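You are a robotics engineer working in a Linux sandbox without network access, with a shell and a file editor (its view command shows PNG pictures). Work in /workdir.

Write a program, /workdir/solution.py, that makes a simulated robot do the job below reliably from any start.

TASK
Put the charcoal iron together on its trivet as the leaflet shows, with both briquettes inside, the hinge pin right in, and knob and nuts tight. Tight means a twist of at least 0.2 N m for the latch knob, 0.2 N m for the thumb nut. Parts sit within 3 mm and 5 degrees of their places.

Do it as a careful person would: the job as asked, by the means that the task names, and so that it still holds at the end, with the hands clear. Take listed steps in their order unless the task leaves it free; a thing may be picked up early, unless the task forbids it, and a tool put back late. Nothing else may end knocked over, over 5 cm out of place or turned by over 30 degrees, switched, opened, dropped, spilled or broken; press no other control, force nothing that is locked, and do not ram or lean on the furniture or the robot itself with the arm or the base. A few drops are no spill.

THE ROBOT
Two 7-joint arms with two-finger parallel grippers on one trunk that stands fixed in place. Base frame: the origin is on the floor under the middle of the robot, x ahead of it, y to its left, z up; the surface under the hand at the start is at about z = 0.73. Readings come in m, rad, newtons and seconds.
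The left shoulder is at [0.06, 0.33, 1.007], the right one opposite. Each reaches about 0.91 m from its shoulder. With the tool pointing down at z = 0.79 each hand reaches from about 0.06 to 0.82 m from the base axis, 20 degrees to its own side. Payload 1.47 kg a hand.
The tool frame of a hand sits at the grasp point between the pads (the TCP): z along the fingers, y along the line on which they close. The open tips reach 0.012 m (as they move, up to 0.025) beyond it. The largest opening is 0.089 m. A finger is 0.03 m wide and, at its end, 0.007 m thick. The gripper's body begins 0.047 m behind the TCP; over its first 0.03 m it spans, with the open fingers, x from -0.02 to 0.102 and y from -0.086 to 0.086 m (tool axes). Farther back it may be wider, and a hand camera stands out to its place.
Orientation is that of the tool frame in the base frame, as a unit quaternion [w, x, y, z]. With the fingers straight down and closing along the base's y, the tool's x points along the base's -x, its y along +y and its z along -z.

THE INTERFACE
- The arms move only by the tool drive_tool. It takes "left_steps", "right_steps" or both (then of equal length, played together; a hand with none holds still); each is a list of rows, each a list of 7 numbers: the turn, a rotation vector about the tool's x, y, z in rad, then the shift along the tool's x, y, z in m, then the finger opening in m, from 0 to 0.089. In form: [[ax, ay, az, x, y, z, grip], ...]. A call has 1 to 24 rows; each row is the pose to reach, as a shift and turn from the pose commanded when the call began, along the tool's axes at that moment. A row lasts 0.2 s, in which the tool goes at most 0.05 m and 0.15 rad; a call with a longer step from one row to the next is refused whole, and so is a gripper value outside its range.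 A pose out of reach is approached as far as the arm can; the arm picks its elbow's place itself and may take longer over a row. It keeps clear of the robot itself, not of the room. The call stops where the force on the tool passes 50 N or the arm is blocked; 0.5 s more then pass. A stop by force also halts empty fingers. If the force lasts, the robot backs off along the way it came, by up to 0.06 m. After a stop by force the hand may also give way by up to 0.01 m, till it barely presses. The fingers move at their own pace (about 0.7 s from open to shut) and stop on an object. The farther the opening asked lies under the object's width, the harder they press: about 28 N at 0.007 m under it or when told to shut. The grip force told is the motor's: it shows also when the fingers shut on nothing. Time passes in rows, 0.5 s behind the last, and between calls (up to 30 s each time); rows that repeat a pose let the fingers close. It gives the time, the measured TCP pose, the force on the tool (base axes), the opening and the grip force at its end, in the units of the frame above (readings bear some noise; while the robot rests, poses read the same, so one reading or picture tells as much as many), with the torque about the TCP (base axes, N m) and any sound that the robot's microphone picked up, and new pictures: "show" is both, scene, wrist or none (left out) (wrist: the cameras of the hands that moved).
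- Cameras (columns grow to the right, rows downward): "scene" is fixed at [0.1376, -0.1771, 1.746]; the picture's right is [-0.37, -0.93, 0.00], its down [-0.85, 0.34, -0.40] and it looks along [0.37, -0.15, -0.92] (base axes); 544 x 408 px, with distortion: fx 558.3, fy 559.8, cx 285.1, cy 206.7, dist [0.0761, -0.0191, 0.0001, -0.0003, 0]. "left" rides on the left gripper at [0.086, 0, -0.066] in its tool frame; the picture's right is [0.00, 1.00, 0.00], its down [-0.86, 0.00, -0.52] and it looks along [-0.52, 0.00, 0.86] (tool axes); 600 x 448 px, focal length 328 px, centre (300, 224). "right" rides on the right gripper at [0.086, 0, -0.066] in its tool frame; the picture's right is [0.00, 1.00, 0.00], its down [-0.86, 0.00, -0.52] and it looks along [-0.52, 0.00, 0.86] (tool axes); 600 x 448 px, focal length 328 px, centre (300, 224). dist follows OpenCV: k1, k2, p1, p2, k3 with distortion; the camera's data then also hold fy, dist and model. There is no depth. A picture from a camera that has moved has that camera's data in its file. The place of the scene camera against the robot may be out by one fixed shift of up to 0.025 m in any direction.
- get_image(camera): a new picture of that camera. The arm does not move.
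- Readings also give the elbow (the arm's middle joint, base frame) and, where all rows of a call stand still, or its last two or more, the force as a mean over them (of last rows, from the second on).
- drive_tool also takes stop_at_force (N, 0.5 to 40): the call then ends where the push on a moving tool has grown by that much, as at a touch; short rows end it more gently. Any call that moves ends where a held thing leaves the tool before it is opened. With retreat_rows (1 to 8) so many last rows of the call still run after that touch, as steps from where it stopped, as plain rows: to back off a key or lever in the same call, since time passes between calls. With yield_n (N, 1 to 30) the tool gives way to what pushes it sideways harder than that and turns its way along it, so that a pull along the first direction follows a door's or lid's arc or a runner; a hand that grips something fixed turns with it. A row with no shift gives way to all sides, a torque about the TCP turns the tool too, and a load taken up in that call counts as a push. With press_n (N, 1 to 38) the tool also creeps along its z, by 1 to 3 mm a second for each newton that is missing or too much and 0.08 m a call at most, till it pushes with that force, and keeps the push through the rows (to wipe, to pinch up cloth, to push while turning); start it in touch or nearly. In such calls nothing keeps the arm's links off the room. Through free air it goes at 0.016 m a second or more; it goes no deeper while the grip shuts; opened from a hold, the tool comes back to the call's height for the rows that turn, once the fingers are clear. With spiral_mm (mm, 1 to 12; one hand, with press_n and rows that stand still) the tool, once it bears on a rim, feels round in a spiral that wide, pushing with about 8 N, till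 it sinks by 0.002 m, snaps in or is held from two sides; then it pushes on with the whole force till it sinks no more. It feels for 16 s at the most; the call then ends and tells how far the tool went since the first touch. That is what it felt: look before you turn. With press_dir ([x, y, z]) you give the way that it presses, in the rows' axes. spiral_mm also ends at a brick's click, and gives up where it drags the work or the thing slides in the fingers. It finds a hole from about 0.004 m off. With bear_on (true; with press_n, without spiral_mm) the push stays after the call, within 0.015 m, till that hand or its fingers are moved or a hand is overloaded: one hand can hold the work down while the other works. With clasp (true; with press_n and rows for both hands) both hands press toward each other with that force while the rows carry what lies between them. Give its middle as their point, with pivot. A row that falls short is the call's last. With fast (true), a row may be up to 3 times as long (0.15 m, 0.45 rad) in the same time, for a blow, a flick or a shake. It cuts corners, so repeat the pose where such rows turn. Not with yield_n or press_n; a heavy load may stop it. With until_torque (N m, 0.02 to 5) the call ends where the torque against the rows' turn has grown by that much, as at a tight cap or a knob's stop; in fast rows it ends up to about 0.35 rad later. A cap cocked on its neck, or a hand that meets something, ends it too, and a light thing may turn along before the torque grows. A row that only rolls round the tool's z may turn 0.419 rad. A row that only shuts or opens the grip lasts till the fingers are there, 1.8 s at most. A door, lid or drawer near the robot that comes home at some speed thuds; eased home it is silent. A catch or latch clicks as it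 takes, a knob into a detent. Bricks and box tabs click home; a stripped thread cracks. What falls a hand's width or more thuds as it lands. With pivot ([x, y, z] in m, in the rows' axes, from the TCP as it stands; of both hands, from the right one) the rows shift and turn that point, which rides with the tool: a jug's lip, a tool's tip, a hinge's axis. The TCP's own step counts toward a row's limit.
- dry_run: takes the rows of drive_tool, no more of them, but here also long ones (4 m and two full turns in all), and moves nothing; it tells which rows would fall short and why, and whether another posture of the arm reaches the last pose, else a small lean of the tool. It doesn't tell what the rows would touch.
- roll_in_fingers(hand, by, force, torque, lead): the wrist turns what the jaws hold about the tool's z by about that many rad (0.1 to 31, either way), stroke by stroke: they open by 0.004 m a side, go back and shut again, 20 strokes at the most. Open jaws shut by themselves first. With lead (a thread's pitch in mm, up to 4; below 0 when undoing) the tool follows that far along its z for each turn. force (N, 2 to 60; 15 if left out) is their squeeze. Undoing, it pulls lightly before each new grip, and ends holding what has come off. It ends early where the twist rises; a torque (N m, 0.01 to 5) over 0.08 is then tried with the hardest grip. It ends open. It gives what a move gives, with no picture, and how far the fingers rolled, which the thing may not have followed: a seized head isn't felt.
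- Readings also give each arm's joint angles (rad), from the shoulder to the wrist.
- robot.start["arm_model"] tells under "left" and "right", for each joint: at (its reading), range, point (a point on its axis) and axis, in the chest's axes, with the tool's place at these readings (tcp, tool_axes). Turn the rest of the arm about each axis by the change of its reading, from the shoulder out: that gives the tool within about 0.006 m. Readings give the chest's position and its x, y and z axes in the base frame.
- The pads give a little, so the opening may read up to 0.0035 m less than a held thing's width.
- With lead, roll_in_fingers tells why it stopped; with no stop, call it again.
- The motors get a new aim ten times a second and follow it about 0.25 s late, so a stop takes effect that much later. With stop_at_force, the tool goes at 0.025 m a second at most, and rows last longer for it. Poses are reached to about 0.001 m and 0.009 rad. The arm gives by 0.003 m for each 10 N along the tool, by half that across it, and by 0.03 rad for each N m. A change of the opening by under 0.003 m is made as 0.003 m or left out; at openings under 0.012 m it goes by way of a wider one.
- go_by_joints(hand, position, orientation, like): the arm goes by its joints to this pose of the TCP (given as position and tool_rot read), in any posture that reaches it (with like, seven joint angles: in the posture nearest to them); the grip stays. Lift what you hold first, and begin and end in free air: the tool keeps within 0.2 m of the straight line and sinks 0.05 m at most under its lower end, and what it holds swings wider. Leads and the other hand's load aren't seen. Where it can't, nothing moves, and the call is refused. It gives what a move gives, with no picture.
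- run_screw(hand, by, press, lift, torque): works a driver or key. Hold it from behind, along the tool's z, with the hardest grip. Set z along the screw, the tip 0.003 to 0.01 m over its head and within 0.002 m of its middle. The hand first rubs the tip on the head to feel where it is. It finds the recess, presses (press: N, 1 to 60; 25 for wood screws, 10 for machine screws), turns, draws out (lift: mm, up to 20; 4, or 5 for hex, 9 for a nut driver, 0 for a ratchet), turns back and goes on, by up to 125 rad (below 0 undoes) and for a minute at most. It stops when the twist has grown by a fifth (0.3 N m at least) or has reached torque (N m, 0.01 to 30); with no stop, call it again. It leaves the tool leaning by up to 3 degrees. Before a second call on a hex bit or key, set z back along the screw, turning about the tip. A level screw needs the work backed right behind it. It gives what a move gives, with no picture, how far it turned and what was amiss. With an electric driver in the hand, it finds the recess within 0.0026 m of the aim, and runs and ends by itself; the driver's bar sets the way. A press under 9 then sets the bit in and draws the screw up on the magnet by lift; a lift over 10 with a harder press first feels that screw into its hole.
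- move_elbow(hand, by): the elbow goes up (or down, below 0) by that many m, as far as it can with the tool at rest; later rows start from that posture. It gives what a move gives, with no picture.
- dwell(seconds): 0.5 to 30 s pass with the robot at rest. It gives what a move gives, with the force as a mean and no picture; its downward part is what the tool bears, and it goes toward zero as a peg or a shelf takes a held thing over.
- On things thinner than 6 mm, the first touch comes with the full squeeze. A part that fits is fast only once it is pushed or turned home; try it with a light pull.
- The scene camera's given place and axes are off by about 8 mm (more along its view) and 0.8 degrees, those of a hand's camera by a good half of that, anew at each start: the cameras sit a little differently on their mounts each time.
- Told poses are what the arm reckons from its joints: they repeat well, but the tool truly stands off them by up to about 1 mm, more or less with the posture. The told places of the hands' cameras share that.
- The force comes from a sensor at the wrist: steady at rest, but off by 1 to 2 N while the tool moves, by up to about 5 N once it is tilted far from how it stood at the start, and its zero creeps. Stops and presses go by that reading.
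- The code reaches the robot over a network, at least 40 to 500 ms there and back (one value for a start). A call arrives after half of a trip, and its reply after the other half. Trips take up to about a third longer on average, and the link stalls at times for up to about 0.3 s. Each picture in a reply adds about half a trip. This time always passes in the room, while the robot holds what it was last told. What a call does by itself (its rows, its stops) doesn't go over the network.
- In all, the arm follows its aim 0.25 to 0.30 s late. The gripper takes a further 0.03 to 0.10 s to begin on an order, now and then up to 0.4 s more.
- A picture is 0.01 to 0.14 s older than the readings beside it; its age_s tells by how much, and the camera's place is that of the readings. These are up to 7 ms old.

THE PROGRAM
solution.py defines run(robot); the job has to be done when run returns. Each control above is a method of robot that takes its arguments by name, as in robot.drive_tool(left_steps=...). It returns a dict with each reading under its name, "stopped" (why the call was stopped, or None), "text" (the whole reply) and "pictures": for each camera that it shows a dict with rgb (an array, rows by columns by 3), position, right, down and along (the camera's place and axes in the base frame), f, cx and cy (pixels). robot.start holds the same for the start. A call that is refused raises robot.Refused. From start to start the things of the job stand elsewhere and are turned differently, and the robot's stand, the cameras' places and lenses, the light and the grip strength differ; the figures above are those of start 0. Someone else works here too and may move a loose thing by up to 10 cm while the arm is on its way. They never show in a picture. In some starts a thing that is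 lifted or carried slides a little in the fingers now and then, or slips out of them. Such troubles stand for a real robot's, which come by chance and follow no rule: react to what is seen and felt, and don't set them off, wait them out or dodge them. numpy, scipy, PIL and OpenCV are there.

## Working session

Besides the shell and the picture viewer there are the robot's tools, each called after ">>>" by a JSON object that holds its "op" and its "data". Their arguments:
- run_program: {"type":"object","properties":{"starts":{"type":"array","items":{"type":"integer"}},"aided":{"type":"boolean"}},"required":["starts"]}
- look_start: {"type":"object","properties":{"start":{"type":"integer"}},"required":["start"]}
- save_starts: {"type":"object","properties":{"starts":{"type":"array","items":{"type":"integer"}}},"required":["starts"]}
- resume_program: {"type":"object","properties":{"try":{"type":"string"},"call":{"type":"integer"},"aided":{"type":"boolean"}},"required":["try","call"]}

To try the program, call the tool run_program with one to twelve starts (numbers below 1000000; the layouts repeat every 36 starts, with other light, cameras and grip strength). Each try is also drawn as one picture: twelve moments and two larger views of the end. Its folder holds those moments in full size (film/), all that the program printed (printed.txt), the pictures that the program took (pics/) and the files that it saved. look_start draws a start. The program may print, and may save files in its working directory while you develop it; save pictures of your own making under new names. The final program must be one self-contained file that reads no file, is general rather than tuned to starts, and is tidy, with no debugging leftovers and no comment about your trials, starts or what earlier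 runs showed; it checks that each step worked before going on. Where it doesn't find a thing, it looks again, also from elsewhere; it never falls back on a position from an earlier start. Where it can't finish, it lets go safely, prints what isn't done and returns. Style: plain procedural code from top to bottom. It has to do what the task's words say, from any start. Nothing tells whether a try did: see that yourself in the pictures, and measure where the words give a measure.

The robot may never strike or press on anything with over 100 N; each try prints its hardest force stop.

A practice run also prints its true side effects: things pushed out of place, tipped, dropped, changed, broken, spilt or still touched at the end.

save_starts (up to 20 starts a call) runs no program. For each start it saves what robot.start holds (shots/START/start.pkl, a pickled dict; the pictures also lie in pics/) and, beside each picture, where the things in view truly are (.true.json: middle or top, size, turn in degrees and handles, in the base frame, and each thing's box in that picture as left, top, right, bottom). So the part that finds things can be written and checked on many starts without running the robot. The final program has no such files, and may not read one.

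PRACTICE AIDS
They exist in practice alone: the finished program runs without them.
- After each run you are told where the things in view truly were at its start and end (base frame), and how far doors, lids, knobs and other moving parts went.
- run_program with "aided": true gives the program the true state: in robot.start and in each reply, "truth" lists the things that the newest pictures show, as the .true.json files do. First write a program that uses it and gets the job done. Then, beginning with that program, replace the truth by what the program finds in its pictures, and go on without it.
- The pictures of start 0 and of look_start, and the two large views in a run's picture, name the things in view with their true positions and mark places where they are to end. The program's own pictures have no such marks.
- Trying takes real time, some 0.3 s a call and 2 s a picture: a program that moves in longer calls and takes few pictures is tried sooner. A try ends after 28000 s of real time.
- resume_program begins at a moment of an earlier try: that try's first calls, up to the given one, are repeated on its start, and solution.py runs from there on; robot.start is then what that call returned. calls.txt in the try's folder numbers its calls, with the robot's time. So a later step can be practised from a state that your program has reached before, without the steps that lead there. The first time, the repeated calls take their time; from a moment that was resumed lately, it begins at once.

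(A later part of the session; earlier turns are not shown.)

```bash
cd /workdir && cat src/4_search.py src/5_motion.py src/6_finding.py src/7_paths.py
```

```text
# ------------------------------------------------------------------ searching the table

def level_edges(view):
    """Each pixel's edge as if it lay level: its strength times its doubled direction in the room; and where the hand isn't."""
    xx, xy, yy = view['tensor'].transpose(2, 0, 1)
    major = (xx + yy + np.hypot(xx - yy, 2 * xy)) / 2
    strength = np.sqrt(np.maximum(major - 3 * (xx + yy - major), 0))
    angle = np.arctan2(2 * xy, xx - yy) / 2
    rows, columns = np.indices(angle.shape)
    lines = np.dstack([np.cos(angle), np.sin(angle), -columns * np.cos(angle) - rows * np.sin(angle)])
    normals = lines @ view['lens'] @ (view['tool'] @ STATE['mount'])[:2, :3].T
    doubled = 2 * np.arctan2(normals[..., 1], normals[..., 0])
    strength = strength ** 2 / (strength ** 2 + 3 * strength + 6)
    clear = np.ones(angle.shape, np.float32)
    for corners in view['hand']['corners']:
        pixels = pixels_of(view, apply(inverse(STATE['mount']), corners))
        cv2.fillConvexPoly(clear, cv2.convexHull(np.clip(pixels, -5000, 5000).astype(np.int32)), 0)
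    clear = cv2.erode(clear, np.ones((9, 9), np.uint8))
    return np.dstack([strength * np.cos(doubled) * clear, strength * np.sin(doubled) * clear, clear]).astype(np.float32)


def edge_volume(views, edges, low, high, cell):
    """A grid over the table whose levels hold the edges on which the views agree."""
    cameras = [view['lens'] @ inverse(view['tool'] @ STATE['mount'])[:3] for view in views]
    edges = [cv2.GaussianBlur(image, (0, 0), 0.5 * cell) for image in edges]
    return dict(cameras=cameras, edges=edges, low=np.array(low, float), cell=cell, levels={},
                size=tuple(int(n) for n in (np.array(high) - low) / cell))


def volume_level(volume, z):
    if z not in volume['levels']:
        plane = np.array([[volume['cell'], 0, volume['low'][0]], [0, volume['cell'], volume['low'][1]], [0, 0, z], [0, 0, 1]])
        total = sum(cv2.warpPerspective(edges, camera @ plane, volume['size'], flags=cv2.INTER_LINEAR | cv2.WARP_INVERSE_MAP)
                    for camera, edges in zip(volume['cameras'], volume['edges']))
        volume['levels'][z] = [np.pad(total[..., k] / (total[..., 2] + 0.5), 100) for k in (0, 1)]
    return volume['levels'][z]


def template_of(shape, pose):
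    """The nearly level edges that show from above, with their doubled directions, weighted by how often they show."""
    weights = np.zeros(len(shape['points']))
    for eye in apply(inverse(pose) @ moved(*pose[:3, 3]), np.vstack([ring(130, 300, 6), [0, 0, 300]])):
        weights[visible_edges(shape, eye)] += 1
    tangents = shape['tangents'] @ pose[:3, :3].T
    keep = np.random.default_rng(0).permutation(np.flatnonzero((weights > 1) & (abs(tangents[:, 2]) < 0.75)))[:110]
    return apply(pose, shape['points'][keep]), 2 * heading(tangents[keep].T) + 180, weights[keep] / weights[keep].sum()


def likely_poses(volume, name, rests, count, taken):
    """The poses outside the taken outlines where the volume looks most like the part; a rest is a pose and the turns to try."""
    width, height = volume['size']
    best, which, tried = np.zeros((height, width), np.float32), np.zeros((height, width), int), []
    for rest, turns in rests:
        points, doubled, weights = template_of(SHAPES[name], rest)
        for turn in turns:
            score = np.zeros_like(best)
            cells = np.rint(apply(turned(z=turn), points)[:, :2] / volume['cell']).astype(int) + 100
            for (i, j), z, angle, weight in zip(cells, 4 * np.rint(points[:, 2] / 4), np.radians(doubled + 2 * turn), weights):
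                for part, share in zip(volume_level(volume, z), (np.cos(angle), np.sin(angle))):
                    cv2.scaleAdd(part[j:j + height, i:i + width], weight * share, score, score)
            which[score > best] = len(tried)
            best = np.maximum(best, score)
            tried.append(turned(z=turn) @ rest)
    for spots in taken:
        cv2.fillConvexPoly(best, cv2.convexHull(np.int32((spots - volume['low']) / volume['cell'])), 0)
    found = []
    for _ in range(count):
        j, i = np.unravel_index(best.argmax(), best.shape)
        found.append(moved(*(volume['low'] + volume['cell'] * np.array([i, j]))) @ tried[which[j, i]])
        cv2.circle(best, (int(i), int(j)), int(12 / volume['cell']), 0, -1)
    return found


# ------------------------------------------------------------------ moving the arm

class Setback(Exception):
    """A step went wrong in a way that a fresh try may mend."""


def call(name, **arguments):
    try:
        STATE['reply'] = getattr(STATE['robot'], name)(**arguments)
    except STATE['robot'].Refused as refusal:
        raise Setback(str(refusal))
    return STATE['reply']


def tool_pose(hand='right'):
    w, x, y, z = STATE['reply'][hand + '_tool_rot']
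    return pose_of(1000 * np.array(STATE['reply'][hand + '_position']), Rotation.from_quat([x, y, z, w]).as_rotvec(degrees=True))


def force():
    return np.array(STATE['reply']['right_contact_force'], float)


def twist():
    return STATE['reply']['right_ft_torque'][2]


def opening():
    return 1000 * STATE['reply']['right_grip_width']


def pointing_down(position, yaw, lean=0.0):
    """A tool pose with the camera on the side opposite to yaw; lean swings the fingers toward yaw."""
    return moved(*position) @ turned(z=yaw) @ turned(y=180 - lean)


def yaw_of(tool):
    return heading(tool[:3, 1]) - 90


def between(start, goal, share):
    pose = pose_of(turn=share * turn_of(goal @ inverse(start))) @ start
    pose[:3, 3] = start[:3, 3] + share * (goal[:3, 3] - start[:3, 3])
    return pose


def row_of(change, width):
    return [float(value) for value in (*np.radians(turn_of(change)), *change[:3, 3] / 1000, np.clip(width, 0, 89) / 1000)]


def track(aim, anchored):
    """Keep the estimate of the commanded pose, from which all rows count, in step with the readings."""
    error = inverse(aim) @ tool_pose()
    astray = length(error[:3, 3]) > 1.5 or length(turn_of(error)) > 0.9
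    STATE['aim'] = between(aim, tool_pose(), 1.0 if STATE['reply']['stopped'] else 0.0 if anchored else 1.0 if astray else 0.25)


def drive(poses, widths=None, anchored=False, **options):
    """Go through the poses, one row each; tells whether a stop that was asked for ended the move.

    anchored says that the fingers hold something fixed, which draws the tool off its commanded pose.
    """
    rows = list(zip(poses, widths or [STATE['width']] * len(poses)))
    for first in range(0, len(rows), 20):
        part = rows[first:first + 20]
        reply = call('drive_tool', right_steps=[row_of(inverse(STATE['aim']) @ pose, width) for pose, width in part], **options)
        STATE['width'] = part[-1][1]
        track(part[-1][0], anchored)
        if STATE['held'] and opening() < 0.5 * GRIPS[STATE['held']['name']]['width']:
            STATE['held'].update(lost=True, pose=tool_pose() @ STATE['hold'])
            STATE['held'] = None
            raise Setback('it slipped out of the fingers')
        if reply['stopped']:
            if 'stop_at_force' in options or 'until_torque' in options:
                return True
            raise Setback(reply['stopped'])
    return False


def move(goal, step=40.0, rest=1, **options):
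    start = STATE['aim']
    count = int(max(length(goal[:3, 3] - start[:3, 3]) / step, length(turn_of(goal @ inverse(start))) / 7.5)) + 1
    return drive([between(start, goal, k / count) for k in range(1, count + 1)] + [goal] * rest, **options)


def shift(by, **options):
    return move(moved(*by) @ STATE['aim'], **options)


def feel(goal, limit, step=5.0):
    """Go toward the pose till something pushes back twice at one spot; returns how far short of it the tool is."""
    short = np.inf
    while move(goal, step=step, stop_at_force=limit):
        before, short = short, length(goal[:3, 3] - tool_pose()[:3, 3])
        if before - short < 0.8:
            return short
    return 0.0


def set_grip(width):
    drive([STATE['aim']] * 3, [width] * 3)
    return opening()


def rolls(pose, angle, step=21.0):
    count = int(np.ceil(abs(angle) / step))
    return [pose @ turned(z=angle * k / count) for k in range(1, count + 1)]


def stretch(tool):
    """How much of the arm's length from shoulder to wrist a tool pose leaves unused."""
    model = STATE['model']
    points = 1000 * np.array(model['point'])
    wrist = (points[5] - 1000 * np.array(model['tcp'])) @ np.array(model['tool_axes']).T
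    shoulder = apply(inverse(tool), STATE['shoulder'])
    span = np.hypot(length(shoulder[:2]) - length(wrist[:2]), shoulder[2] - wrist[2])
    return length(points[3] - points[1]) + length(points[5] - points[3]) - span


def wrist_roll(tool):
    """Degrees by which the last joint stands off the middle of its range."""
    return wrap(yaw_of(tool) - heading(apply(tool, (0, 0, -247)) - STATE['shoulder']) - 180)


def take_view():
    """A picture of the hand camera with the arm at rest."""
    drive([STATE['aim']], show='wrist')
    view = view_of(STATE['reply']['pictures']['right'], tool_pose(), opening())
    view['blockers'] = [(SHAPES[STATE['held']['name']], tool_pose() @ STATE['hold'])] if STATE['held'] else []
    return view


def begin(robot):
    model = robot.start['arm_model']['right']
    STATE.update(robot=robot, reply=robot.start, model=model, mount=GIVEN_MOUNT, width=89.0, held=None, things=[],
                 table=730.0, side=-np.inf, clarity=0.8,
                 shoulder=1000 * (np.array(robot.start['chest position']) + model['point'][0]))
    STATE['aim'] = tool_pose()


# ------------------------------------------------------------------ finding the parts

# For each kind: how many there are, the turn after which it looks the same, and the tilts in which it may also lie.
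KINDS = {
    'body': (1, 360, []),
    'board': (1, 360, []),
    'lid': (1, 360, []),
    'grate': (1, 360, []),
    'handle': (1, 180, [(90, 0, 0)]),
    'briquette': (2, 60, [(0, 90, 0)]),
    'pillar': (2, 1, [(0, 90, 0)]),
    'knob': (1, 60, [(0, 25, 0), (0, 90, 0)]),
    'pin': (1, 360, [(0, -90, 0)]),
    'nut': (2, 1, [(0, 25, 0), (0, 50, 0), (0, 90, 0)]),
}
WORKSPACE = (180, -760), (880, 200)
TRIVET_TOP, BOARD_TOP, FOUND = 17.0, 8.0, 0.5


def thing_named(name):
    return next(thing for thing in STATE['things'] if thing['name'] == name)


def radius_of(name):
    return length(SHAPES[name]['points'] - middle_of(name, np.eye(4))).max()


def floors_for(name):
    return [STATE['table'] + rise for rise in ([TRIVET_TOP] if name == 'body' else [0] if radius_of(name) > 75 else [0, BOARD_TOP])]


def resting(name, tilt, floor):
    """The pose of a part that lies so tilted on a floor, with its middle over the origin."""
    points = apply(turned(*tilt), SHAPES[name]['points'])
    return moved(*-points.mean(axis=0)[:2], floor - min(points[:, 2].min(), 0)) @ turned(*tilt)


def refined(name, pose, views, doubt=1.5):
    """Fit a part freely and as standing level on a floor; the level fit holds unless the free one is clearly better."""
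    views = [view for view in views if in_frame(view, pixels_of(view, middle_of(name, in_camera(view, pose))), -30)]
    if not views:
        return pose, 0.0
    sway = min(120 / radius_of(name), 6)
    pose = fit(name, pose, views, (doubt, doubt, 2, sway, sway, 1.5 * doubt + sway))
    score = support(name, pose, views)
    middle = middle_of(name, pose)
    level = min((moved(*middle[:2]) @ turned(z=heading(pose[:3, 0])) @ resting(name, (0, 0, 0), floor) for floor in floors_for(name)),
                key=lambda level: abs(middle_of(name, level)[2] - middle[2]))
    if tilt_of(pose) < 3 * sway and abs(middle_of(name, level)[2] - middle[2]) < 4:
        level = fit(name, level, views, (0.7, 0.7, 0.2, 0.01, 0.01, 0.5 * sway), sweeps=(0.7,))
        if support(name, level, views) > 0.85 * score:
            pose = level
    return pose, score * (1.0 if colour_suits(name, pose, views) else 0.5)


def candidates(name, views, volumes, tilt, floors, taken=()):
    count, period, _ = KINDS[name]
    volume = volumes[int(radius_of(name) > 50)]
    step = np.degrees(2 * volume['cell'] / radius_of(name))
    rests = [(resting(name, tilt, floor), np.arange(0, 360 if any(tilt) else period, step)) for floor in floors]
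    fits = [refined(name, pose, views) for pose in likely_poses(volume, name, rests, count + 4, taken)]
    return [dict(name=name, pose=pose, score=score) for pose, score in fits]


def points_of(thing):
    return apply(thing['pose'], SHAPES[thing['name']]['points'])


def overlap(one, other):
    """Whether much of one thing would lie inside the other."""
    points = apply(inverse(other['pose']), points_of(one))
    return (distance_to(SHAPES[other['name']], (2 * points + points.mean(axis=0)) / 3) < 0).mean() > 0.2


def known():
    return [thing for thing in STATE['things'] if not thing.get('lost') and thing is not STATE['held']]


def lacking(name):
    return KINDS[name][0] - sum(thing['name'] == name and not thing.get('lost') for thing in STATE['things'])


def block_views(views):
    """Let the large things hide from the views what lies behind them."""
    large = [(SHAPES[thing['name']], thing['pose']) for thing in known() if thing['name'] in ('body', 'lid')]
    return [dict(view, blockers=view['blockers'] + large) for view in views]


def adopt(found, least):
    """Add the best of the things found to those known, as far as they are lacking and there is room for them."""
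    for thing in sorted(found, key=lambda thing: -thing['score']):
        if lacking(thing['name']) and thing['score'] > least * STATE['clarity'] and not any(overlap(thing, other) for other in known()):
            lost = [other for other in STATE['things'] if other.get('lost') and other['name'] == thing['name']]
            if lost:
                lost[0].update(thing, lost=False)
            else:
                STATE['things'].append(thing)


def find_lacking(views, volumes):
    """Search for the large things, then the small ones as they usually stand, then the rest in any way that they may lie."""
    for names, odd in ((list(KINDS)[:5], False), (KINDS, False), (KINDS, True)):
        taken = [points_of(thing)[:, :2] for thing in known() if thing['name'] not in ('board', 'trivet')]
        found = [thing for name in names if lacking(name) for tilt in [(0, 0, 0)] + KINDS[name][2] * odd
                 for thing in candidates(name, block_views(views), volumes, tilt, floors_for(name), taken)]
        adopt(found, FOUND if odd else FOUND + 0.1)


def volumes_for(views, low, high):
    edges = [level_edges(view) for view in views]
    return [edge_volume(views, edges, low, high, cell) for cell in (1.5, 3.0)]


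def table_side(volume, beyond):
    """The y of the table's right edge: the first long line along x past the things on it."""
    lines = -volume_level(volume, STATE['table'])[0][100:-100, 100:-100].mean(axis=1)
    ys = volume['low'][1] + volume['cell'] * np.arange(len(lines))
    peaks = (lines > np.roll(lines, 1)) & (lines >= np.roll(lines, -1)) & (lines > 0.6 * lines[ys < beyond].max()) & (ys < beyond)
    return ys[peaks].max()


def find_body(views):
    STATE['table colour'] = np.median(np.vstack([view['rgb'][:280:4, ::4].reshape(-1, 3) for view in views]), axis=0)
    floors = STATE['table'] + TRIVET_TOP + np.arange(-16, 17, 8)
    adopt(candidates('body', views, volumes_for(views, *WORKSPACE), (0, 0, 0), floors), FOUND)


def take_stock(views):
    """Learn the table and what lies on it round the iron's body."""
    body = thing_named('body')
    STATE.update(table=body['pose'][2, 3] - TRIVET_TOP, clarity=min(body['score'], 1.0))
    STATE['things'].append(dict(name='trivet', pose=body['pose']))
    volumes = volumes_for(views, *WORKSPACE)
    find_lacking(views, volumes)
    STATE['area'] = cv2.convexHull(np.float32(np.vstack([points_of(thing) for thing in known()])[:, :2]))
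    STATE['side'] = table_side(volumes[0], min(points_of(thing)[:, 1].mean() for thing in known()) - 8)


# ------------------------------------------------------------------ getting about

WRIST, WRIST_ROOM, OVERHANG = (0, 0, -247), 66.0, 14.0


@functools.cache
def hand_hull(shut, wide):
    """The room that the hand takes while its fingers close from one opening to another."""
    tip, inner, outer = finger_reach(shut), shut / 2, wide / 2
    finger = [block((-16, 16), (inner, outer + 7), (tip - 37, tip)), block((-8, 8), (inner, outer + 14), (tip - 45, tip - 10)),
              np.vstack([block((-19, 19), (inner, outer + out), [tip - back]) for back, out in ((85, 42), (58, 34), (32, 16))])]
    stalk = np.vstack([block((25, 50), (-9, 9), [-150]), block((74, 98), (-9, 9), [-76])])
    return shape_of([apply(turned(z=side), piece) for side in (0, 180) for piece in finger]
                    + [block((-20, 20), (-55, 55), (-77, -47)), block((-38, 38), (-55, 55), (-150, -77)),
                       lathe([(48, -290), (48, -150)], 8), block((70, 102), (-16, 16), (-82, -50)), stalk], 7)


def wall_gap(tool, hull):
    """How far the hand and the forearm keep from the wall that stands beside the table."""
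    return min(apply(tool, hull['points'])[:, 1].min() + OVERHANG, apply(tool, WRIST)[1] - WRIST_ROOM) - STATE['side']


def crowding(pose, shape, ignored=()):
    """A cost for how near a shape comes to the things known; endless where it would touch one."""
    gaps = []
    for thing in known():
        if all(thing is not other for other in ignored) and length(middle_of(thing['name'], thing['pose']) - pose[:3, 3]) < 330:
            other, relative = SHAPES[thing['name']], inverse(thing['pose']) @ pose
            gaps += [distance_to(other, apply(relative, shape['points'])).min(),
                     distance_to(shape, apply(inverse(relative), other['points'])).min()]
    return np.inf if min(gaps, default=1) < 1 else (np.maximum(7 - np.array(gaps), 0) ** 2).sum() / 20


def strain(tool, hull):
    """A cost for an awkward tool pose, endless where it can't be taken; the camera should stay over ground that is known."""
    slack, roll, tilt = stretch(tool), abs(wrist_roll(tool)), 180 - tilt_of(tool)
    if slack < 4 or roll > 158 or tilt > 63 or wall_gap(tool, hull) < 0 or apply(tool, hull['points'])[:, 2].min() < STATE['table'] + 1:
        return np.inf
    astray = -cv2.pointPolygonTest(STATE['area'], tuple(apply(tool, (102, 0, -66))[:2]), True)
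    return max(25 - slack, 0) / 8 + (roll / 130) ** 4 + 0.02 * tilt + 0.015 * max(astray, 0)


def cheapest(options, further):
    """Of (cost, option) pairs, the option that is cheapest once its further cost is added; None if none will do."""
    least, best = np.inf, None
    for cost, option in sorted(options, key=lambda pair: pair[0]):
        if cost >= least:
            break
        cost += further(option)
        if cost < least:
            least, best = cost, option
    return best


def within_bounds(tool):
    """The pose, drawn in as far as the arm's reach and the wall demand."""
    inward = unit((STATE['shoulder'] - tool[:3, 3]) * (1, 1, 0))
    for _ in range(200):
        if stretch(tool) >= 4:
            break
        tool = moved(*inward) @ tool
    return moved(y=max(-wall_gap(tool, hand_hull(0, round(opening()))), 0)) @ tool


def glide(goal, step=45.0):
    """A straight move on which the wrist rolls the way that its range allows."""
    start = STATE['aim']
    swing = wrap(heading(apply(goal, WRIST) - STATE['shoulder']) - heading(apply(start, WRIST) - STATE['shoulder']))
    swing += wrist_roll(goal) - wrist_roll(start)
    unswung = moved(*goal[:3, 3]) @ turned(z=-swing) @ pose_of(turn=turn_of(goal))
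    angle = abs(swing) + length(turn_of(unswung @ inverse(start)))
    count = int(max(length(goal[:3, 3] - start[:3, 3]) / (0.9 * step), angle / 8)) + 1
    poses = [between(start, unswung, k / count) for k in (*range(1, count + 1), count)]
    for k, pose in enumerate(poses):
        pose[:3, :3] = turned(z=swing * min(k + 1, count) / count)[:3, :3] @ pose[:3, :3]
    drive([within_bounds(pose) for pose in poses])


def aloft(tool):
    """The pose, raised till the fingers and what they hold pass over everything on the table."""
    top = max([points_of(thing)[:, 2].max() for thing in known()] + [STATE['table'] + 110])
    low = apply(tool, hand_hull(0, 89)['points'])[:, 2].min()
    if STATE['held']:
        low = min(low, apply(tool @ STATE['hold'], SHAPES[STATE['held']['name']]['points'])[:, 2].min() - 5)
    return moved(z=max(top + 15 - low, 0)) @ tool


def travel(goal):
    """Up, across and down to the pose."""
    if aloft(STATE['aim'])[2, 3] > STATE['aim'][2, 3] + 1:
        glide(aloft(STATE['aim']))
    glide(aloft(goal))
    if aloft(goal)[2, 3] > goal[2, 3] + 1:
        glide(goal, 30)


def park_left_arm():
    change = inverse(tool_pose('left')) @ moved(350, 350, 1100) @ pose_of(turn=turn_of(tool_pose('left')))
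    call('drive_tool', left_steps=[row_of(between(np.eye(4), change, k / 16), 89) for k in range(1, 17)])


def scan(xs, ys):
    """Pictures straight down from over a grid of places, at changing finger openings."""
    views = []
    for row, y in enumerate(ys):
        for x in xs[::(-1) ** row]:
            goal = pointing_down((x, y, STATE['table'] + 240), 180, -31)
            if not views:
                travel(goal)
            STATE['width'] = (89, 60, 30)[len(views) % 3]
            glide(goal)
            views.append(take_view())
    return views


def survey():
    """Calibrate the camera and find the iron's body and the parts round it."""
    park_left_arm()
    views = scan((320, 460, 600), (-460, -290, -120, 50))
    calibrate_mount(views)
    find_body(views)
    if lacking('body'):
        views += scan((390, 530), (-30, -200, -380))
        find_body(views)
    if lacking('body'):
        raise Setback("the iron's body isn't to be seen")
    STATE['width'], near = 40, []
    for yaw in (270, 180, 90):
        travel(pointing_down(apply(thing_named('body')['pose'], (88, 0, 183)), yaw))
        near.append(take_view())
    calibrate_mount(views + near, known(), sweeps=())
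    take_stock(views)


def search(name):
    """Look for a lacking part round where it was last, then over the whole table from two other grids."""
    x, y, _ = middle_of('body', thing_named('body')['pose'])
    grids = [(x + np.array([-150, -20, 110]) + dx, y + np.array([-220, -70, 80, 230]) + dy) for dx, dy in ((0, 0), (-45, 70))]
    for thing in STATE['things']:
        if thing.get('lost') and thing['name'] == name:
            grids.insert(0, (thing['pose'][0, 3] + np.array([-100, 10]), thing['pose'][1, 3] + np.array([-80, 0, 80])))
    views = []
    for xs, ys in grids:
        views += scan(np.clip(xs, 320, x + 130), np.maximum(ys, STATE['side'] + 110))
        find_lacking(views, volumes_for(views, *WORKSPACE))
        if loose(name):
            return
    raise Setback("it isn't to be seen")


def loose(name):
    return [thing for thing in known() if thing['name'] == name and not thing.get('placed')]
```

```bash
cd /workdir && cat src/8_grips.py src/9_job.py dev/log.py dev/undo.py
```

```text
# ------------------------------------------------------------------ taking parts up and setting them down

# at: the spot between the pads; depth: how far the tips go past it; turns: of the tool about the part's axis;
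# leans: the range in which the part can go straight into its place; rolls: tilts that the closing pads undo.
GRIPS = {
    'grate': dict(at=(-6.6, 0, 36), depth=10, width=5, wide=24, turns=(0, 180), leans=(-26, 10), rolls=(7, 14)),
    'briquette': dict(at=(0, 0, 28), depth=7, width=34, wide=50, turns=range(30, 360, 60), leans=(-5, 5), rolls=()),
    'lid': dict(at=(75.9, 0, 21), depth=7, width=11, wide=30, turns=(0, 180), leans=(-17, 9), rolls=(6, 12)),
    'pin': dict(at=(-21, 0, 0), depth=5.5, width=17, wide=34, turns=(180, 0), leans=(-5, 5), rolls=(15,)),
    'knob': dict(at=(0, 0, 10), depth=7, width=24, wide=40, turns=range(30, 360, 60), leans=(-3.5, 3.5), rolls=()),
    'pillar': dict(at=(0, 0, 46), depth=10, width=17, wide=34, turns=range(0, 360, 15), leans=(-26, 26), rolls=()),
    'handle': dict(at=(0, 0, 13), depth=6, width=28, wide=42, turns=(0, 180), leans=(-17, 17), rolls=(9, 18, 27)),
    'nut': dict(at=(0, 0, 9), depth=6, width=26, wide=40, turns=range(0, 360, 15), leans=(-3.5, 3.5), rolls=()),
}
LEANS = (0, -8, 8, -16, 16, -25, 25, -35, 35, -47, 47, -60, 60)


def grip_pose(name, turn, lean, roll, depth):
    grip = GRIPS[name]
    return pointing_down(grip['at'], turn, lean) @ turned(x=roll) @ moved(z=depth - finger_reach(grip['width']))


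def ready_to_place(name, hold):
    """Whether a part that lies so in the fingers can go into its place without a new grip."""
    low, high = GRIPS[name]['leans']
    lean = -np.degrees(np.arctan2(hold[0, 2], -hold[2, 2]))
    return low <= lean <= high and abs(hold[1, 2]) < 0.1 and (name != 'pin' or hold[0, 0] > 0)


def spun_like(name, pose, model):
    """Of the poses in which the part looks the same, the one nearest to the model pose."""
    period = KINDS[name][1]
    return pose @ turned(z=period * round(heading((inverse(pose) @ model)[:3, 0]) / period))


def plan_grip(thing):
    """The best grip: the tool's pose in the part's frame, and the part's pose in the tool's once it is held."""
    name, grip = thing['name'], GRIPS[thing['name']]
    hull, options = hand_hull(grip['width'], grip['wide']), []
    flips = [np.eye(4)] + [moved(z=2 * middle_of(name, np.eye(4))[2]) @ turned(x=180)] * (name in ('pillar', 'briquette', 'handle'))
    rolls = [0] + [side * roll for roll in grip['rolls'] for side in (1, -1)]
    for flip, turn, lean, roll, less in itertools.product(flips, grip['turns'], LEANS, rolls, (0, 2, 4, 7, 10)):
        tool = thing['pose'] @ flip @ grip_pose(name, turn, lean, roll, grip['depth'] - less)
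        if tool[2, 2] < -0.45 and grip['depth'] - less + 16 * np.sin(np.radians(abs(lean))) > 1.5:
            hold = inverse(grip_pose(name, turn, lean, 0, grip['depth'] - less))
            tried = sum(length(turn_of(tool @ inverse(other))) < 25 for other in thing.get('tried', ()))
            cost = 0.06 * abs(lean) + 0.2 * abs(roll) + 0.4 * less + 5 * (not ready_to_place(name, hold)) + 4 * tried
            options.append((cost, (tool, hold)))

    def further(option):
        cost = strain(option[0], hull)
        for back in (0, 40, 90):
            cost += crowding(option[0] @ moved(z=-back), hull, [thing]) if cost < np.inf else 0
        return cost

    best = cheapest(options, further)
    if best is None:
        raise Setback('there is no way to grip it')
    return inverse(thing['pose']) @ best[0], best[1]


def sight(thing, views):
    """Fit a loose part afresh; it counts as lost if the newest picture doesn't show it there."""
    name, views = thing['name'], block_views(views)
    pose, _ = refined(name, thing['pose'], views, 2.5)
    if support(name, pose, views[-1:]) < 0.3 * thing['score'] or not colour_suits(name, pose, views[-1:]):
        thing['lost'] = True
        raise Setback("it isn't where it was")
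    thing['pose'] = spun_like(name, pose, thing['pose'])


def pick_up(thing):
    grip, views = GRIPS[thing['name']], []
    STATE['width'] = grip['wide']
    for _ in range(3):
        in_part, hold = plan_grip(thing)
        planned = thing['pose'] @ in_part
        travel(aloft(planned @ moved(z=-90)) @ moved(y=50 * np.sign(planned[1, 1] + 1e-6)))
        views.append(take_view())
        sight(thing, views)
        travel(thing['pose'] @ in_part @ moved(z=-90))
        views.append(take_view())
        sight(thing, views)
        change = inverse(planned) @ thing['pose'] @ in_part
        if length(change[:3, 3]) < 4 and length(turn_of(change)) < 5:
            break
    thing.setdefault('tried', []).append(planned)
    short = feel(within_bounds(thing['pose'] @ in_part @ moved(z=-40)), 4)
    if not short:
        views.append(take_view())
        sight(thing, views)
        move(within_bounds(thing['pose'] @ in_part @ moved(z=-32)))
        short = feel(thing['pose'] @ in_part, 3, 3)
    if short > 3:
        back_off(45)
        raise Setback('the hand met something')
    if short:
        back_off(1)
    error = (inverse(tool_pose()) @ thing['pose'] @ in_part)[:3, 3]
    if abs(set_grip(0) - grip['width']) > 4:
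        let_go(grip['wide'], 45)
        raise Setback("the fingers didn't close on it")
    hold = moved(error[0], 0, error[2]) @ hold
    STATE.update(held=thing, hold=hold, gripped=hold)
    thing['tried'] = []
    if feel(within_bounds(moved(z=20) @ STATE['aim']), 15):
        let_go(grip['wide'], 45)
        raise Setback("it doesn't lift")


def back_off(distance):
    move(within_bounds(STATE['aim'] @ moved(z=-distance)), step=15)


def let_go(width, distance):
    if STATE['held']:
        STATE['held']['pose'] = tool_pose() @ STATE['hold']
    STATE['held'] = None
    set_grip(width)
    back_off(distance)


def measure_hold(views):
    """See how the held part lies in the fingers, and return by how much that has changed.

    The part is taken to have slid only if the pictures clearly say so.
    """
    name, views = STATE['held']['name'], [dict(view, tool=np.eye(4), blockers=()) for view in views]
    firm = fit(name, STATE['gripped'], views, (0.6, 0.15, 0.15, 0.05, 0.25, 0.15))
    slid = max((fit(name, STATE['hold'], views, (2 * k, 0.2, 2 * k, 0.1, 4 * k, 0.3)) for k in (1, 2.5)),
               key=lambda hold: support(name, hold, views))
    if support(name, slid, views) > 1.12 * support(name, firm, views) + 0.03:
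        STATE['gripped'] = firm = slid
    change, STATE['hold'] = apply(firm, SHAPES[name]['points']) - apply(STATE['hold'], SHAPES[name]['points']), firm
    return length(change).max()


def set_down():
    """Stand the held part upright on a free spot of the table."""
    name = STATE['held']['name']
    hull, area = hand_hull(GRIPS[name]['width'], GRIPS[name]['wide']), STATE['area'][:, 0]
    others, options = np.vstack([points_of(thing)[:, :2] for thing in known()]), []
    for x, y in itertools.product(*(np.arange(low, high, 25) for low, high in zip(area.min(axis=0), area.max(axis=0)))):
        room = length(others - (x, y)).min() - radius_of(name) * (0.6 if name in ('lid', 'grate') else 1)
        inside = cv2.pointPolygonTest(STATE['area'], (x, y), True)
        if room > 12 and inside > 10 and all(distance_to(SHAPES[thing['name']], apply(inverse(thing['pose']), [(x, y, STATE['table'] + 4)])) > 0 for thing in known()):
            cost = 0.05 * max(60 - room, 0) + 0.05 * max(50 - inside, 0) + 0.002 * length(STATE['aim'][:2, 3] - (x, y))
            options += [(cost, moved(x, y) @ turned(z=turn) @ resting(name, (0, 0, 0), STATE['table'])) for turn in range(0, 360, 30)]

    def further(pose):
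        tool = moved(z=3) @ pose @ inverse(STATE['hold'])
        cost = strain(tool, hull) + max(80 - stretch(tool), 0) / 20 + max(50 - wall_gap(tool, hull), 0) / 10
        return cost + crowding(tool, hull) + crowding(tool @ moved(z=-45), hull) + crowding(pose, SHAPES[name]) if cost < np.inf else cost

    pose = cheapest(options, further)
    if pose is None:
        raise Setback('there is no room to set it down')
    travel(moved(z=20) @ pose @ inverse(STATE['hold']))
    feel(moved(z=-6) @ pose @ inverse(STATE['hold']), 2, 1)
    STATE['hold'] = inverse(tool_pose()) @ pose
    let_go(GRIPS[name]['wide'], 45)


def fetch(name):
    """Get a part of this kind into the fingers, lying so that it can go into its place."""
    for _ in range(4):
        if not STATE['held']:
            if not loose(name):
                search(name)
            pick_up(min(loose(name), key=lambda thing: len(thing.get('tried', ()))))
        measure_hold([take_view()])
        if ready_to_place(name, STATE['hold']):
            return
        set_down()
    raise Setback("it won't lie straight in the fingers")


# ------------------------------------------------------------------ putting parts in their places

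SNUG, TIGHT, FIRM = 0.2, 0.23, 0.3


def seat_of(step):
    return thing_named(step['base'])['pose'] @ step['seat']


def yaw_for(step):
    return heading(thing_named(step['base'])['pose'][:3, 0]) + step['yaw']


def tool_at(step, rise=0.0):
    """The tool pose at which the held part stands that far over its place."""
    wanted = pointing_down((0, 0, 0), yaw_for(step)) @ STATE['hold']
    return moved(z=rise) @ spun_like(step['name'], seat_of(step), wanted) @ inverse(STATE['hold'])


def sight_iron(name, views):
    """Fit the body or the lid afresh, with whatever else stands in the pictures' way."""
    thing = thing_named(name)
    others = [(SHAPES[other['name']], other['pose']) for other in known() if other.get('placed') and other is not thing]
    views = [dict(view, blockers=view['blockers'] + others) for view in views]
    pose = fit(name, thing['pose'], views, (1.5, 1.5, 0.4, 0.01, 0.01, 0.7))
    score = support(name, pose, views)
    if score > 0.15 * STATE['clarity']:
        change = pose @ inverse(thing['pose'])
        for other in known():
            if other.get('placed') or other['name'] in ('body', 'trivet'):
                other['pose'] = change @ other['pose']
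    return score


def hover(step, start):
    """Bring the held part to where its way in starts, measuring the iron and the hold on the way."""
    for _ in range(3):
        views = []
        for side in (55, -55):
            travel(aloft(start()) @ moved(y=side))
            views.append(take_view())
        measure_hold(views)
        sight_iron(step['base'], views)
        if not ready_to_place(step['name'], STATE['hold']):
            raise Setback('it has slid in the fingers')
        travel(moved(z=10) @ start())
        views.append(take_view())
        sight_iron(step['base'], views)
        if measure_hold(views[-1:]) < 2:
            return


def work_in(start, goal, limit, row, pitch, tries, slack=0.8):
    """Feel the held part along a line, trying a spiral of offsets wherever it catches; returns how far short it stays."""
    way, whole = unit(goal[:3, 3] - start[:3, 3]), length(goal[:3, 3] - start[:3, 3])
    across = unit(np.cross(way, (0.3, 0.5, 0.8)))
    centre, best, count = np.zeros(3), 0.0, 0
    while count < tries:
        offset = centre + pitch * np.sqrt(count) * (np.cos(2.4 * count) * across + np.sin(2.4 * count) * np.cross(way, across))
        move(moved(*offset + max(best - 2.5, 0) * way) @ start)
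        stopped = move(moved(*offset) @ goal, step=row, stop_at_force=limit)
        gone = (tool_pose()[:3, 3] - start[:3, 3]) @ way
        if not stopped or gone > whole - slack:
            return 0.0
        if gone > best + 2:
            centre, count = offset, 0
        best, count = max(best, gone), count + 1
        shift((max(best - 2.5, 0) - gone) * way, rest=0)
    return whole - best


def find_hole(step, depth):
    """Get the held part over the end of its stud or rod and that far down it."""
    hover(step, lambda: tool_at(step, step['entry']))
    if work_in(tool_at(step, step['entry'] + 3), tool_at(step, step['entry'] - depth), 1.2, 0.4, 0.5, 22):
        raise Setback("its hole wasn't found")


def lower(step, limit, row, tries):
    """Let the held part down from where it is; returns how far over its place it stays."""
    goal = moved(z=tool_at(step, -3)[2, 3] - STATE['aim'][2, 3]) @ STATE['aim']
    work_in(STATE['aim'], goal, limit, row, 0.3, tries, slack=4.8)
    feel(moved(z=goal[2, 3] - STATE['aim'][2, 3]) @ STATE['aim'], min(limit, 3), 0.8)
    return tool_pose()[2, 3] - tool_at(step)[2, 3]


def lay_inside(step):
    hover(step, lambda: tool_at(step, step['entry']))
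    move(tool_at(step, step['entry']))
    if lower(step, 3, 2, 9) > 5:
        raise Setback("it doesn't go down")
    let_go(step['release'], 10)


def close_lid(step):
    find_hole(step, 5)
    if lower(step, 2.5, 0.8, 9) > 2.5:
        raise Setback("it doesn't go down")
    let_go(step['release'], 10)


def slip_on(step):
    find_hole(step, 5)
    lower(step, 7, 2.5, 4)
    let_go(step['release'], 10)


def push_pin(step):
    """Start the pin through the lugs, then push it home by its head with the shut fingers."""
    def drawn_back(distance):
        return moved(*-distance * along) @ tool_at(step)

    along = seat_of(step)[:3, 0]
    hover(step, lambda: drawn_back(54))
    front = 16 - STATE['hold'][0, 3]
    if work_in(drawn_back(52), drawn_back(27 + front), 2.5, 0.8, 0.6, 14) > 8:
        move(drawn_back(56), step=3)
        raise Setback("it doesn't go into the lugs")
    pin, STATE['held'] = STATE['held'], None
    pin['pose'] = tool_pose() @ STATE['hold']
    set_grip(GRIPS['pin']['width'] + 5)
    seat = seat_of(step)
    home = seat @ pointing_down((-18 - 15.7, 0, finger_reach(0) - 5), 180)
    behind = moved(*((pin['pose'] - seat)[:3, 3] @ along - 5) * along) @ home
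    shift((behind - STATE['aim'])[:3, 3] @ along * along, step=8)
    set_grip(0)
    move(behind)
    short = 0.0
    for limit in (2.5, 4.0):
        short = feel(moved(*2.5 * along) @ home, limit, 0.7)
    shift(-8 * along)
    pin['pose'] = moved(*(2.5 - short) * along) @ seat
    if short > 5:
        raise Setback("it doesn't go home")


def tight(twists):
    """Whether the twists read show that it is firm, or else tight and turned on till the fingers slip."""
    return max(twists, default=0) > (TIGHT if len(twists) > 20 else FIRM)


def turn_home(step, rest_twist, twists):
    """Turn the gripped knob or nut to the end of a stroke; once it is snug, go by small steps and note the twist at each."""
    def left():
        return wrap(yaw_of(STATE['aim']) - yaw_for(step)) + step['stroke']

    poses = rolls(STATE['aim'], left())
    if drive(poses + poses[-1:], anchored=True, until_torque=SNUG):
        while left() > -10 and not tight(twists):
            drive([STATE['aim'] @ turned(z=3)] * 3, anchored=True)
            twists.append(twist() - rest_twist)


def screw_on(step):
    """Start a knob or nut on its thread, then run it down and tighten it in strokes."""
    find_hole(step, 4.2)
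    rest_twist, twists = twist(), []
    feel(moved(z=-6) @ STATE['aim'], 3, 0.4)
    axis = (tool_pose() @ STATE['hold'])[:2, 3]
    STATE['held']['pose'], STATE['held'] = seat_of(step), None
    shift(-0.8 * UP, anchored=True)
    for _ in range(10 * 360 // step['stroke']):
        before = tool_pose()
        turn_home(step, rest_twist, twists)
        if tight(twists):
            return let_go(step['release'], 10)
        swing = turned(z=yaw_of(tool_pose()) - yaw_of(before))[:2, :2]
        axis += 0.3 * (np.linalg.solve(np.eye(2) - swing, tool_pose()[:2, 3] - swing @ before[:2, 3]) - axis)
        grip = pointing_down((*axis, seat_of(step)[2, 3] + 3 + finger_reach(opening())), yaw_of(STATE['aim']) + step['stroke'])
        poses = [STATE['aim']] + rolls(STATE['aim'], -step['stroke']) + [grip]
        drive(poses, [step['release']] * len(poses))
        rest_twist = twist()
        drive([STATE['aim'], moved(z=-0.6) @ STATE['aim']], [0, 0], anchored=True)
        if opening() < 0.8 * GRIPS[step['name']]['width']:
            break
    let_go(step['release'], 10)
    raise Setback("it doesn't come tight")


def confirm(step, part):
    """Feel with the finger tips that the part sits in its place, pressing it down if it hangs."""
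    x, top, width = step['top']
    seat = spun_like(step['name'], seat_of(step), part['pose'])
    spot = apply(seat, (x, 0, top))
    touch = pointing_down(spot + finger_reach(width) * UP, yaw_of(STATE['aim']))
    excess = max(part['pose'][2, 3] - seat[2, 3], 0)
    shift(max(touch[2, 3] + excess + 8 - STATE['aim'][2, 3], 0) * UP, step=15)
    STATE['width'] = width
    move(moved(z=excess + 8) @ touch, rest=2)
    short = feel(moved(z=-5) @ touch, step.get('press', 3), 2.5 if excess > 5 else 1)
    shift(15 * UP)
    part.update(pose=moved(z=short - 5) @ seat, placed=abs(short - 5) < 2.5, lost=not short)
    if not part['placed']:
        raise Setback("it doesn't sit in its place")
    part['pose'] = seat
    return short - 5


STEPS = [
    dict(name='grate', way=lay_inside, base='body', seat=moved(80.4, 0, 12), yaw=180, entry=64, release=16, top=(-6.6, 47.5, 0)),
    *[dict(name='briquette', way=lay_inside, base='body', seat=moved(x, 0, 23), yaw=210, entry=52, release=39, top=(0, 36, 0)) for x in (32, 114)],
    dict(name='lid', way=close_lid, base='body', seat=moved(0, 0, 66), yaw=0, entry=16, release=28, top=(75.9, 29, 0), press=5),
    dict(name='pin', way=push_pin, base='body', seat=moved(HINGE_X, -22.5, HINGE_Z) @ turned(z=90), yaw=270, top=(-18, 8, 0), press=2),
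    dict(name='knob', way=screw_on, base='body', seat=moved(STUD_X, 0, 77), yaw=210, entry=11.5, release=36, stroke=60, top=(0, 31, 0)),
    *[dict(name='pillar', way=slip_on, base='lid', seat=moved(x, 0, LID_TOP), yaw=270, entry=94.5, release=30, top=(0, 56, 11), press=6) for x in ROD_XS],
    dict(name='handle', way=slip_on, base='lid', seat=moved(75, 0, 67), yaw=180, entry=38.5, release=40, top=(0, 26, 0), press=8),
    *[dict(name='nut', way=screw_on, base='lid', seat=moved(x, 0, 93), yaw=330, entry=12.5, release=38, stroke=120, top=(0, 14, 11)) for x in ROD_XS],
]


def carry_out(step):
    for _ in range(8):
        try:
            fetch(step['name'])
            part = STATE['held']
            step['way'](step)
            confirm(step, part)
            return True
        except Setback as setback:
            print(f"{step['name']}: {setback}")
    return False


def withdraw():
    """Put down what the hand still holds and lift the hand clear."""
    try:
        if STATE['held']:
            set_down()
        glide(aloft(STATE['aim']))
    except Setback as setback:
        print(f'withdrawing the hand: {setback}')


def run(robot):
    begin(robot)
    left = list(STEPS)
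    try:
        survey()
        while left and carry_out(left[0]):
            left.pop(0)
    except Setback as setback:
        print(setback)
    withdraw()
    print('not done: ' + ', '.join(step['name'] for step in left) if left else 'done')


# ---- dev hook
import pickle, sys, time, traceback, copy, os
np.set_printoptions(suppress=True, linewidth=200, precision=1)
_TR, _MV, _V, _N = open('trace.txt', 'w'), open('moves.txt', 'w'), [], [0]
_NAMES = {'charcoal iron body': 'body', 'iron lid': 'lid', 'fire grate': 'grate', 'charcoal briquette': 'briquette', 'wooden handle': 'handle', 'hinge pin': 'pin', 'latch knob': 'knob', 'thumb nut': 'nut', 'handle pillar': 'pillar'}
_MID = dict(body=(87.5, 0, 44.5), lid=(87.5, 0, 53), grate=(0, 0, 24), briquette=(0, 0, 18), handle=(0, 0, 13), pin=(14.5, 0, 0), knob=(0, 0, 15.5), nut=(0, 0, 7), pillar=(0, 0, 28))
_T = {}
def log(*a):
    print('%4d %5.0f' % (_N[0], STATE['reply']['time']), *a, file=_TR, flush=True)
def _ps(P):
    return '%s y%.1f t%.1f' % (P[:3, 3], heading(P[:3, 0]), tilt_of(P))
def _ts(P):
    return '%s y%.1f t%.1f' % (P[:3, 3], yaw_of(P) % 360, 180 - tilt_of(P))
def _err(name, pose):
    c = apply(pose, _MID.get(name, (0, 0, 0)))
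    ts = [t for t in _T.get('now') or [] if _NAMES.get(t['name']) == name]
    if not ts: return ''
    t = min(ts, key=lambda t: length(1000 * np.array(t['centre']) - c))
    return 'err %s dy%.1f truetilt %s' % (c - 1000 * np.array(t['centre']), wrap(heading(pose[:3, 0]) - t['yaw'] - dict(pin=90, knob=30).get(name, 0), KINDS[name][1]), t['tilt'])
_call = call
def call(name, **a):
    _N[0] += 1
    r = _call(name, **a)
    if r.get('truth'): _T['now'] = r['truth']
    f, st = sys._getframe(1), []
    while f and f.f_code.co_name != 'run':
        if f.f_code.co_name not in ('w', 'drive', 'carry_out'): st.append(f.f_code.co_name)
        f = f.f_back
    extra = [l for l in r['text'].split('\n') if not l.startswith(('time', 'left', 'right', 'chest', 'pictures', 'truth'))]
    print(_N[0], '%.1f' % r['time'], '/'.join(st[::-1]), len(a.get('right_steps', ())), _ts(tool_pose()), 'F', force(), 'T', r['right_ft_torque'], 'w%.1f' % opening(), r['right_gripper_force'], '|'.join(extra)[:200], file=_MV, flush=True)
    if r['stopped'] and 'stop_at_force' not in a and 'until_torque' not in a: log('STOPPED', r['stopped'], '/'.join(st[::-1]))
    if 'right' in (r.get('pictures') or {}):
        p = r['pictures']['right']
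        _V.append(dict(call=_N[0], stack=st[::-1], tool=tool_pose(), width=opening(), hold=STATE.get('hold'), held=STATE['held'] and STATE['held']['name'], mount=STATE['mount'], truth=r.get('truth'),
                       pic={k: v for k, v in p.items() if k != 'rgb'}, things=copy.deepcopy(STATE['things'])))
    return r
def _wrap(name, before=None, after=None):
    if name not in globals(): return
    f = globals()[name]
    def w(*a, **k):
        b = before and before(*a, **k)
        if b: log(name, b)
        try: r = f(*a, **k)
        except Setback as e:
            if not getattr(e, 'told', 0): log(name, 'SETBACK', e); e.told = 1
            raise
        s = after and after(r, *a, **k)
        if s: log(name, '->', s)
        return r
    globals()[name] = w
def _snap(step):
    pickle.dump(_V, open('views.pkl', 'wb'))
    k = next(i for i, s in enumerate(STEPS) if s is step)
    pickle.dump(dict(state={a: b for a, b in STATE.items() if a not in ('robot', 'reply')}, call=_N[0], step=k), open('state%d.pkl' % k, 'wb'))
    return '==== %d %s' % (k, step['name'])
def _lean(h): return '%s lean %.1f side %.1f' % (h[:3, 3], -np.degrees(np.arctan2(h[0, 2], -h[2, 2])), np.degrees(h[1, 2]))
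_wrap('carry_out', _snap)
_wrap('take_stock', None, lambda r, v: 'table %.1f side %.0f clar %.2f mount %s %s\n' % (STATE['table'], STATE['side'], STATE['clarity'], (inverse(GIVEN_MOUNT) @ STATE['mount'])[:3, 3], turn_of(inverse(GIVEN_MOUNT) @ STATE['mount'])) + '\n'.join('      %s %s %.2f' % (t['name'], _ps(t['pose']), t.get('score', 0)) for t in STATE['things']))
_wrap('plan_grip', None, lambda r, t: '%s tool %s hold %s' % (t['name'], _ts(t['pose'] @ r[0]), _lean(r[1])))
_wrap('sight', None, lambda r, t, v: '%s s%.2f %s' % (_ps(t['pose']), support(t['name'], t['pose'], block_views(v[-1:])), _err(t['name'], t['pose'])))
_wrap('pick_up', None, lambda r, t: 'w%.1f hold %s' % (opening(), _lean(STATE['hold'])))
_wrap('measure_hold', None, lambda r, v: '%s s%.2f %s' % (_lean(STATE['hold']), support(STATE['held']['name'], STATE['hold'], [dict(u, tool=np.eye(4), blockers=()) for u in v]), _err(STATE['held']['name'], tool_pose() @ STATE['hold'])))
_wrap('sight_iron', None, lambda r, n, v: '%s %s s%.2f %s' % (n, _ps(thing_named(n)['pose']), r, _err(n, thing_named(n)['pose'])))
def _w0(*a, **k): _T['w0'] = _N[0], a[0][:3, 3]
_wrap('work_in', _w0, lambda r, *a, **k: 'short %.1f calls %d moved %s' % (r, _N[0] - _T['w0'][0], tool_pose()[:3, 3] - _T['w0'][1]))
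_wrap('lower', None, lambda r, *a, **k: '%.1f' % r)
_wrap('feel', None, lambda r, *a, **k: r and '%.1f F %s' % (r, force()))
_wrap('let_go', lambda *a, **k: 'F %s T %s' % (force(), twist()))
_wrap('search', lambda *a: str(a), lambda r, n: ' '.join('%s %s s%.2f' % (n, _ps(t['pose']), t['score']) for t in loose(n)))
_wrap('set_down', lambda *a: 'start')
_wrap('confirm', None, lambda r, s, p: '%.1f' % r)
_wrap('turn_home', None, lambda r, s, t0, ts: ts and 'yaw %.0f rest %.2f: %s' % (yaw_of(tool_pose()) % 360, t0, ' '.join('%.2f' % t for t in ts)))
_wrap('screw_on', None, lambda r, s: 'strokes done')
import fcntl
cv2.setNumThreads(1)
def _locked(name):
    f = globals()[name]
    def w(*a, **k):
        if _T.get('lock'): return f(*a, **k)
        _T['lock'] = True
        with open('/tmp/heavy%d.lock' % (os.getpid() % 3), 'w') as h:
            fcntl.flock(h, fcntl.LOCK_EX)
            try: return f(*a, **k)
            finally: _T['lock'] = False
    globals()[name] = w
for _n in ('find_body', 'take_stock', 'find_lacking'): _locked(_n)
_run = run
def run(robot):
    try:
        if 'RESUME' in globals():
            d = pickle.load(open(RESUME, 'rb'))
            STATE.update(d['state'], robot=robot, reply=robot.start); _N[0] = d['call']
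            STATE['aim'] = tool_pose()
            globals()['begin'] = globals()['survey'] = lambda *a: None
            _all = list(STEPS)
            _co = globals()['carry_out']
            globals()['carry_out'] = lambda s: True if [i for i, t in enumerate(STEPS) if t is s][0] < d['step'] or [i for i, t in enumerate(STEPS) if t is s][0] >= globals().get('UPTO', 99) else _co(s)
        _run(robot)
    except Exception:
        log(traceback.format_exc()); print(traceback.format_exc()[-600:])
    pickle.dump(_V, open('views.pkl', 'wb'))
    log('END cpu %.0f' % time.process_time())


# ---- dev: twist against true turn, and the twist that undoes the last nut
def _yaw(name, near):
    ts = [t for t in _T.get('now') or [] if _NAMES.get(t['name']) == name]
    return ts and min(ts, key=lambda t: length(1000 * np.array(t['centre']) - near))['yaw']
_drive = drive
def drive(poses, widths=None, anchored=False, **o):
    slow = sys._getframe(1).f_code.co_name == 'turn_home' and 'until_torque' not in o
    r = _drive(poses, widths, anchored, **(dict(o, show='wrist') if slow else o))
    if slow: log('   slow tool %.1f twist %.2f w%.1f' % (yaw_of(tool_pose()) % 360, twist(), opening()), _yaw('nut' if tool_pose()[2, 3] > 900 else 'knob', tool_pose()[:3, 3]))
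    return r
_withdraw = withdraw
def withdraw():
    _withdraw()
    if sum(bool(t.get('placed')) for t in STATE['things']) == 11:
        s = STEPS[-1]
        STATE['width'] = 40
        grip = pointing_down(apply(seat_of(s), (0, 0, 3 + finger_reach(26))), 150)
        travel(moved(z=25) @ grip); move(grip, step=8); log('undo rest', twist()); set_grip(0)
        for k in range(14):
            _drive([STATE['aim'] @ turned(z=-1.5)] * 3, None, True, show='wrist')
            log('   undo tool %.1f twist %.2f w%.1f' % (yaw_of(tool_pose()) % 360, twist(), opening()), _yaw('nut', tool_pose()[:3, 3]))
        let_go(40, 50)
```

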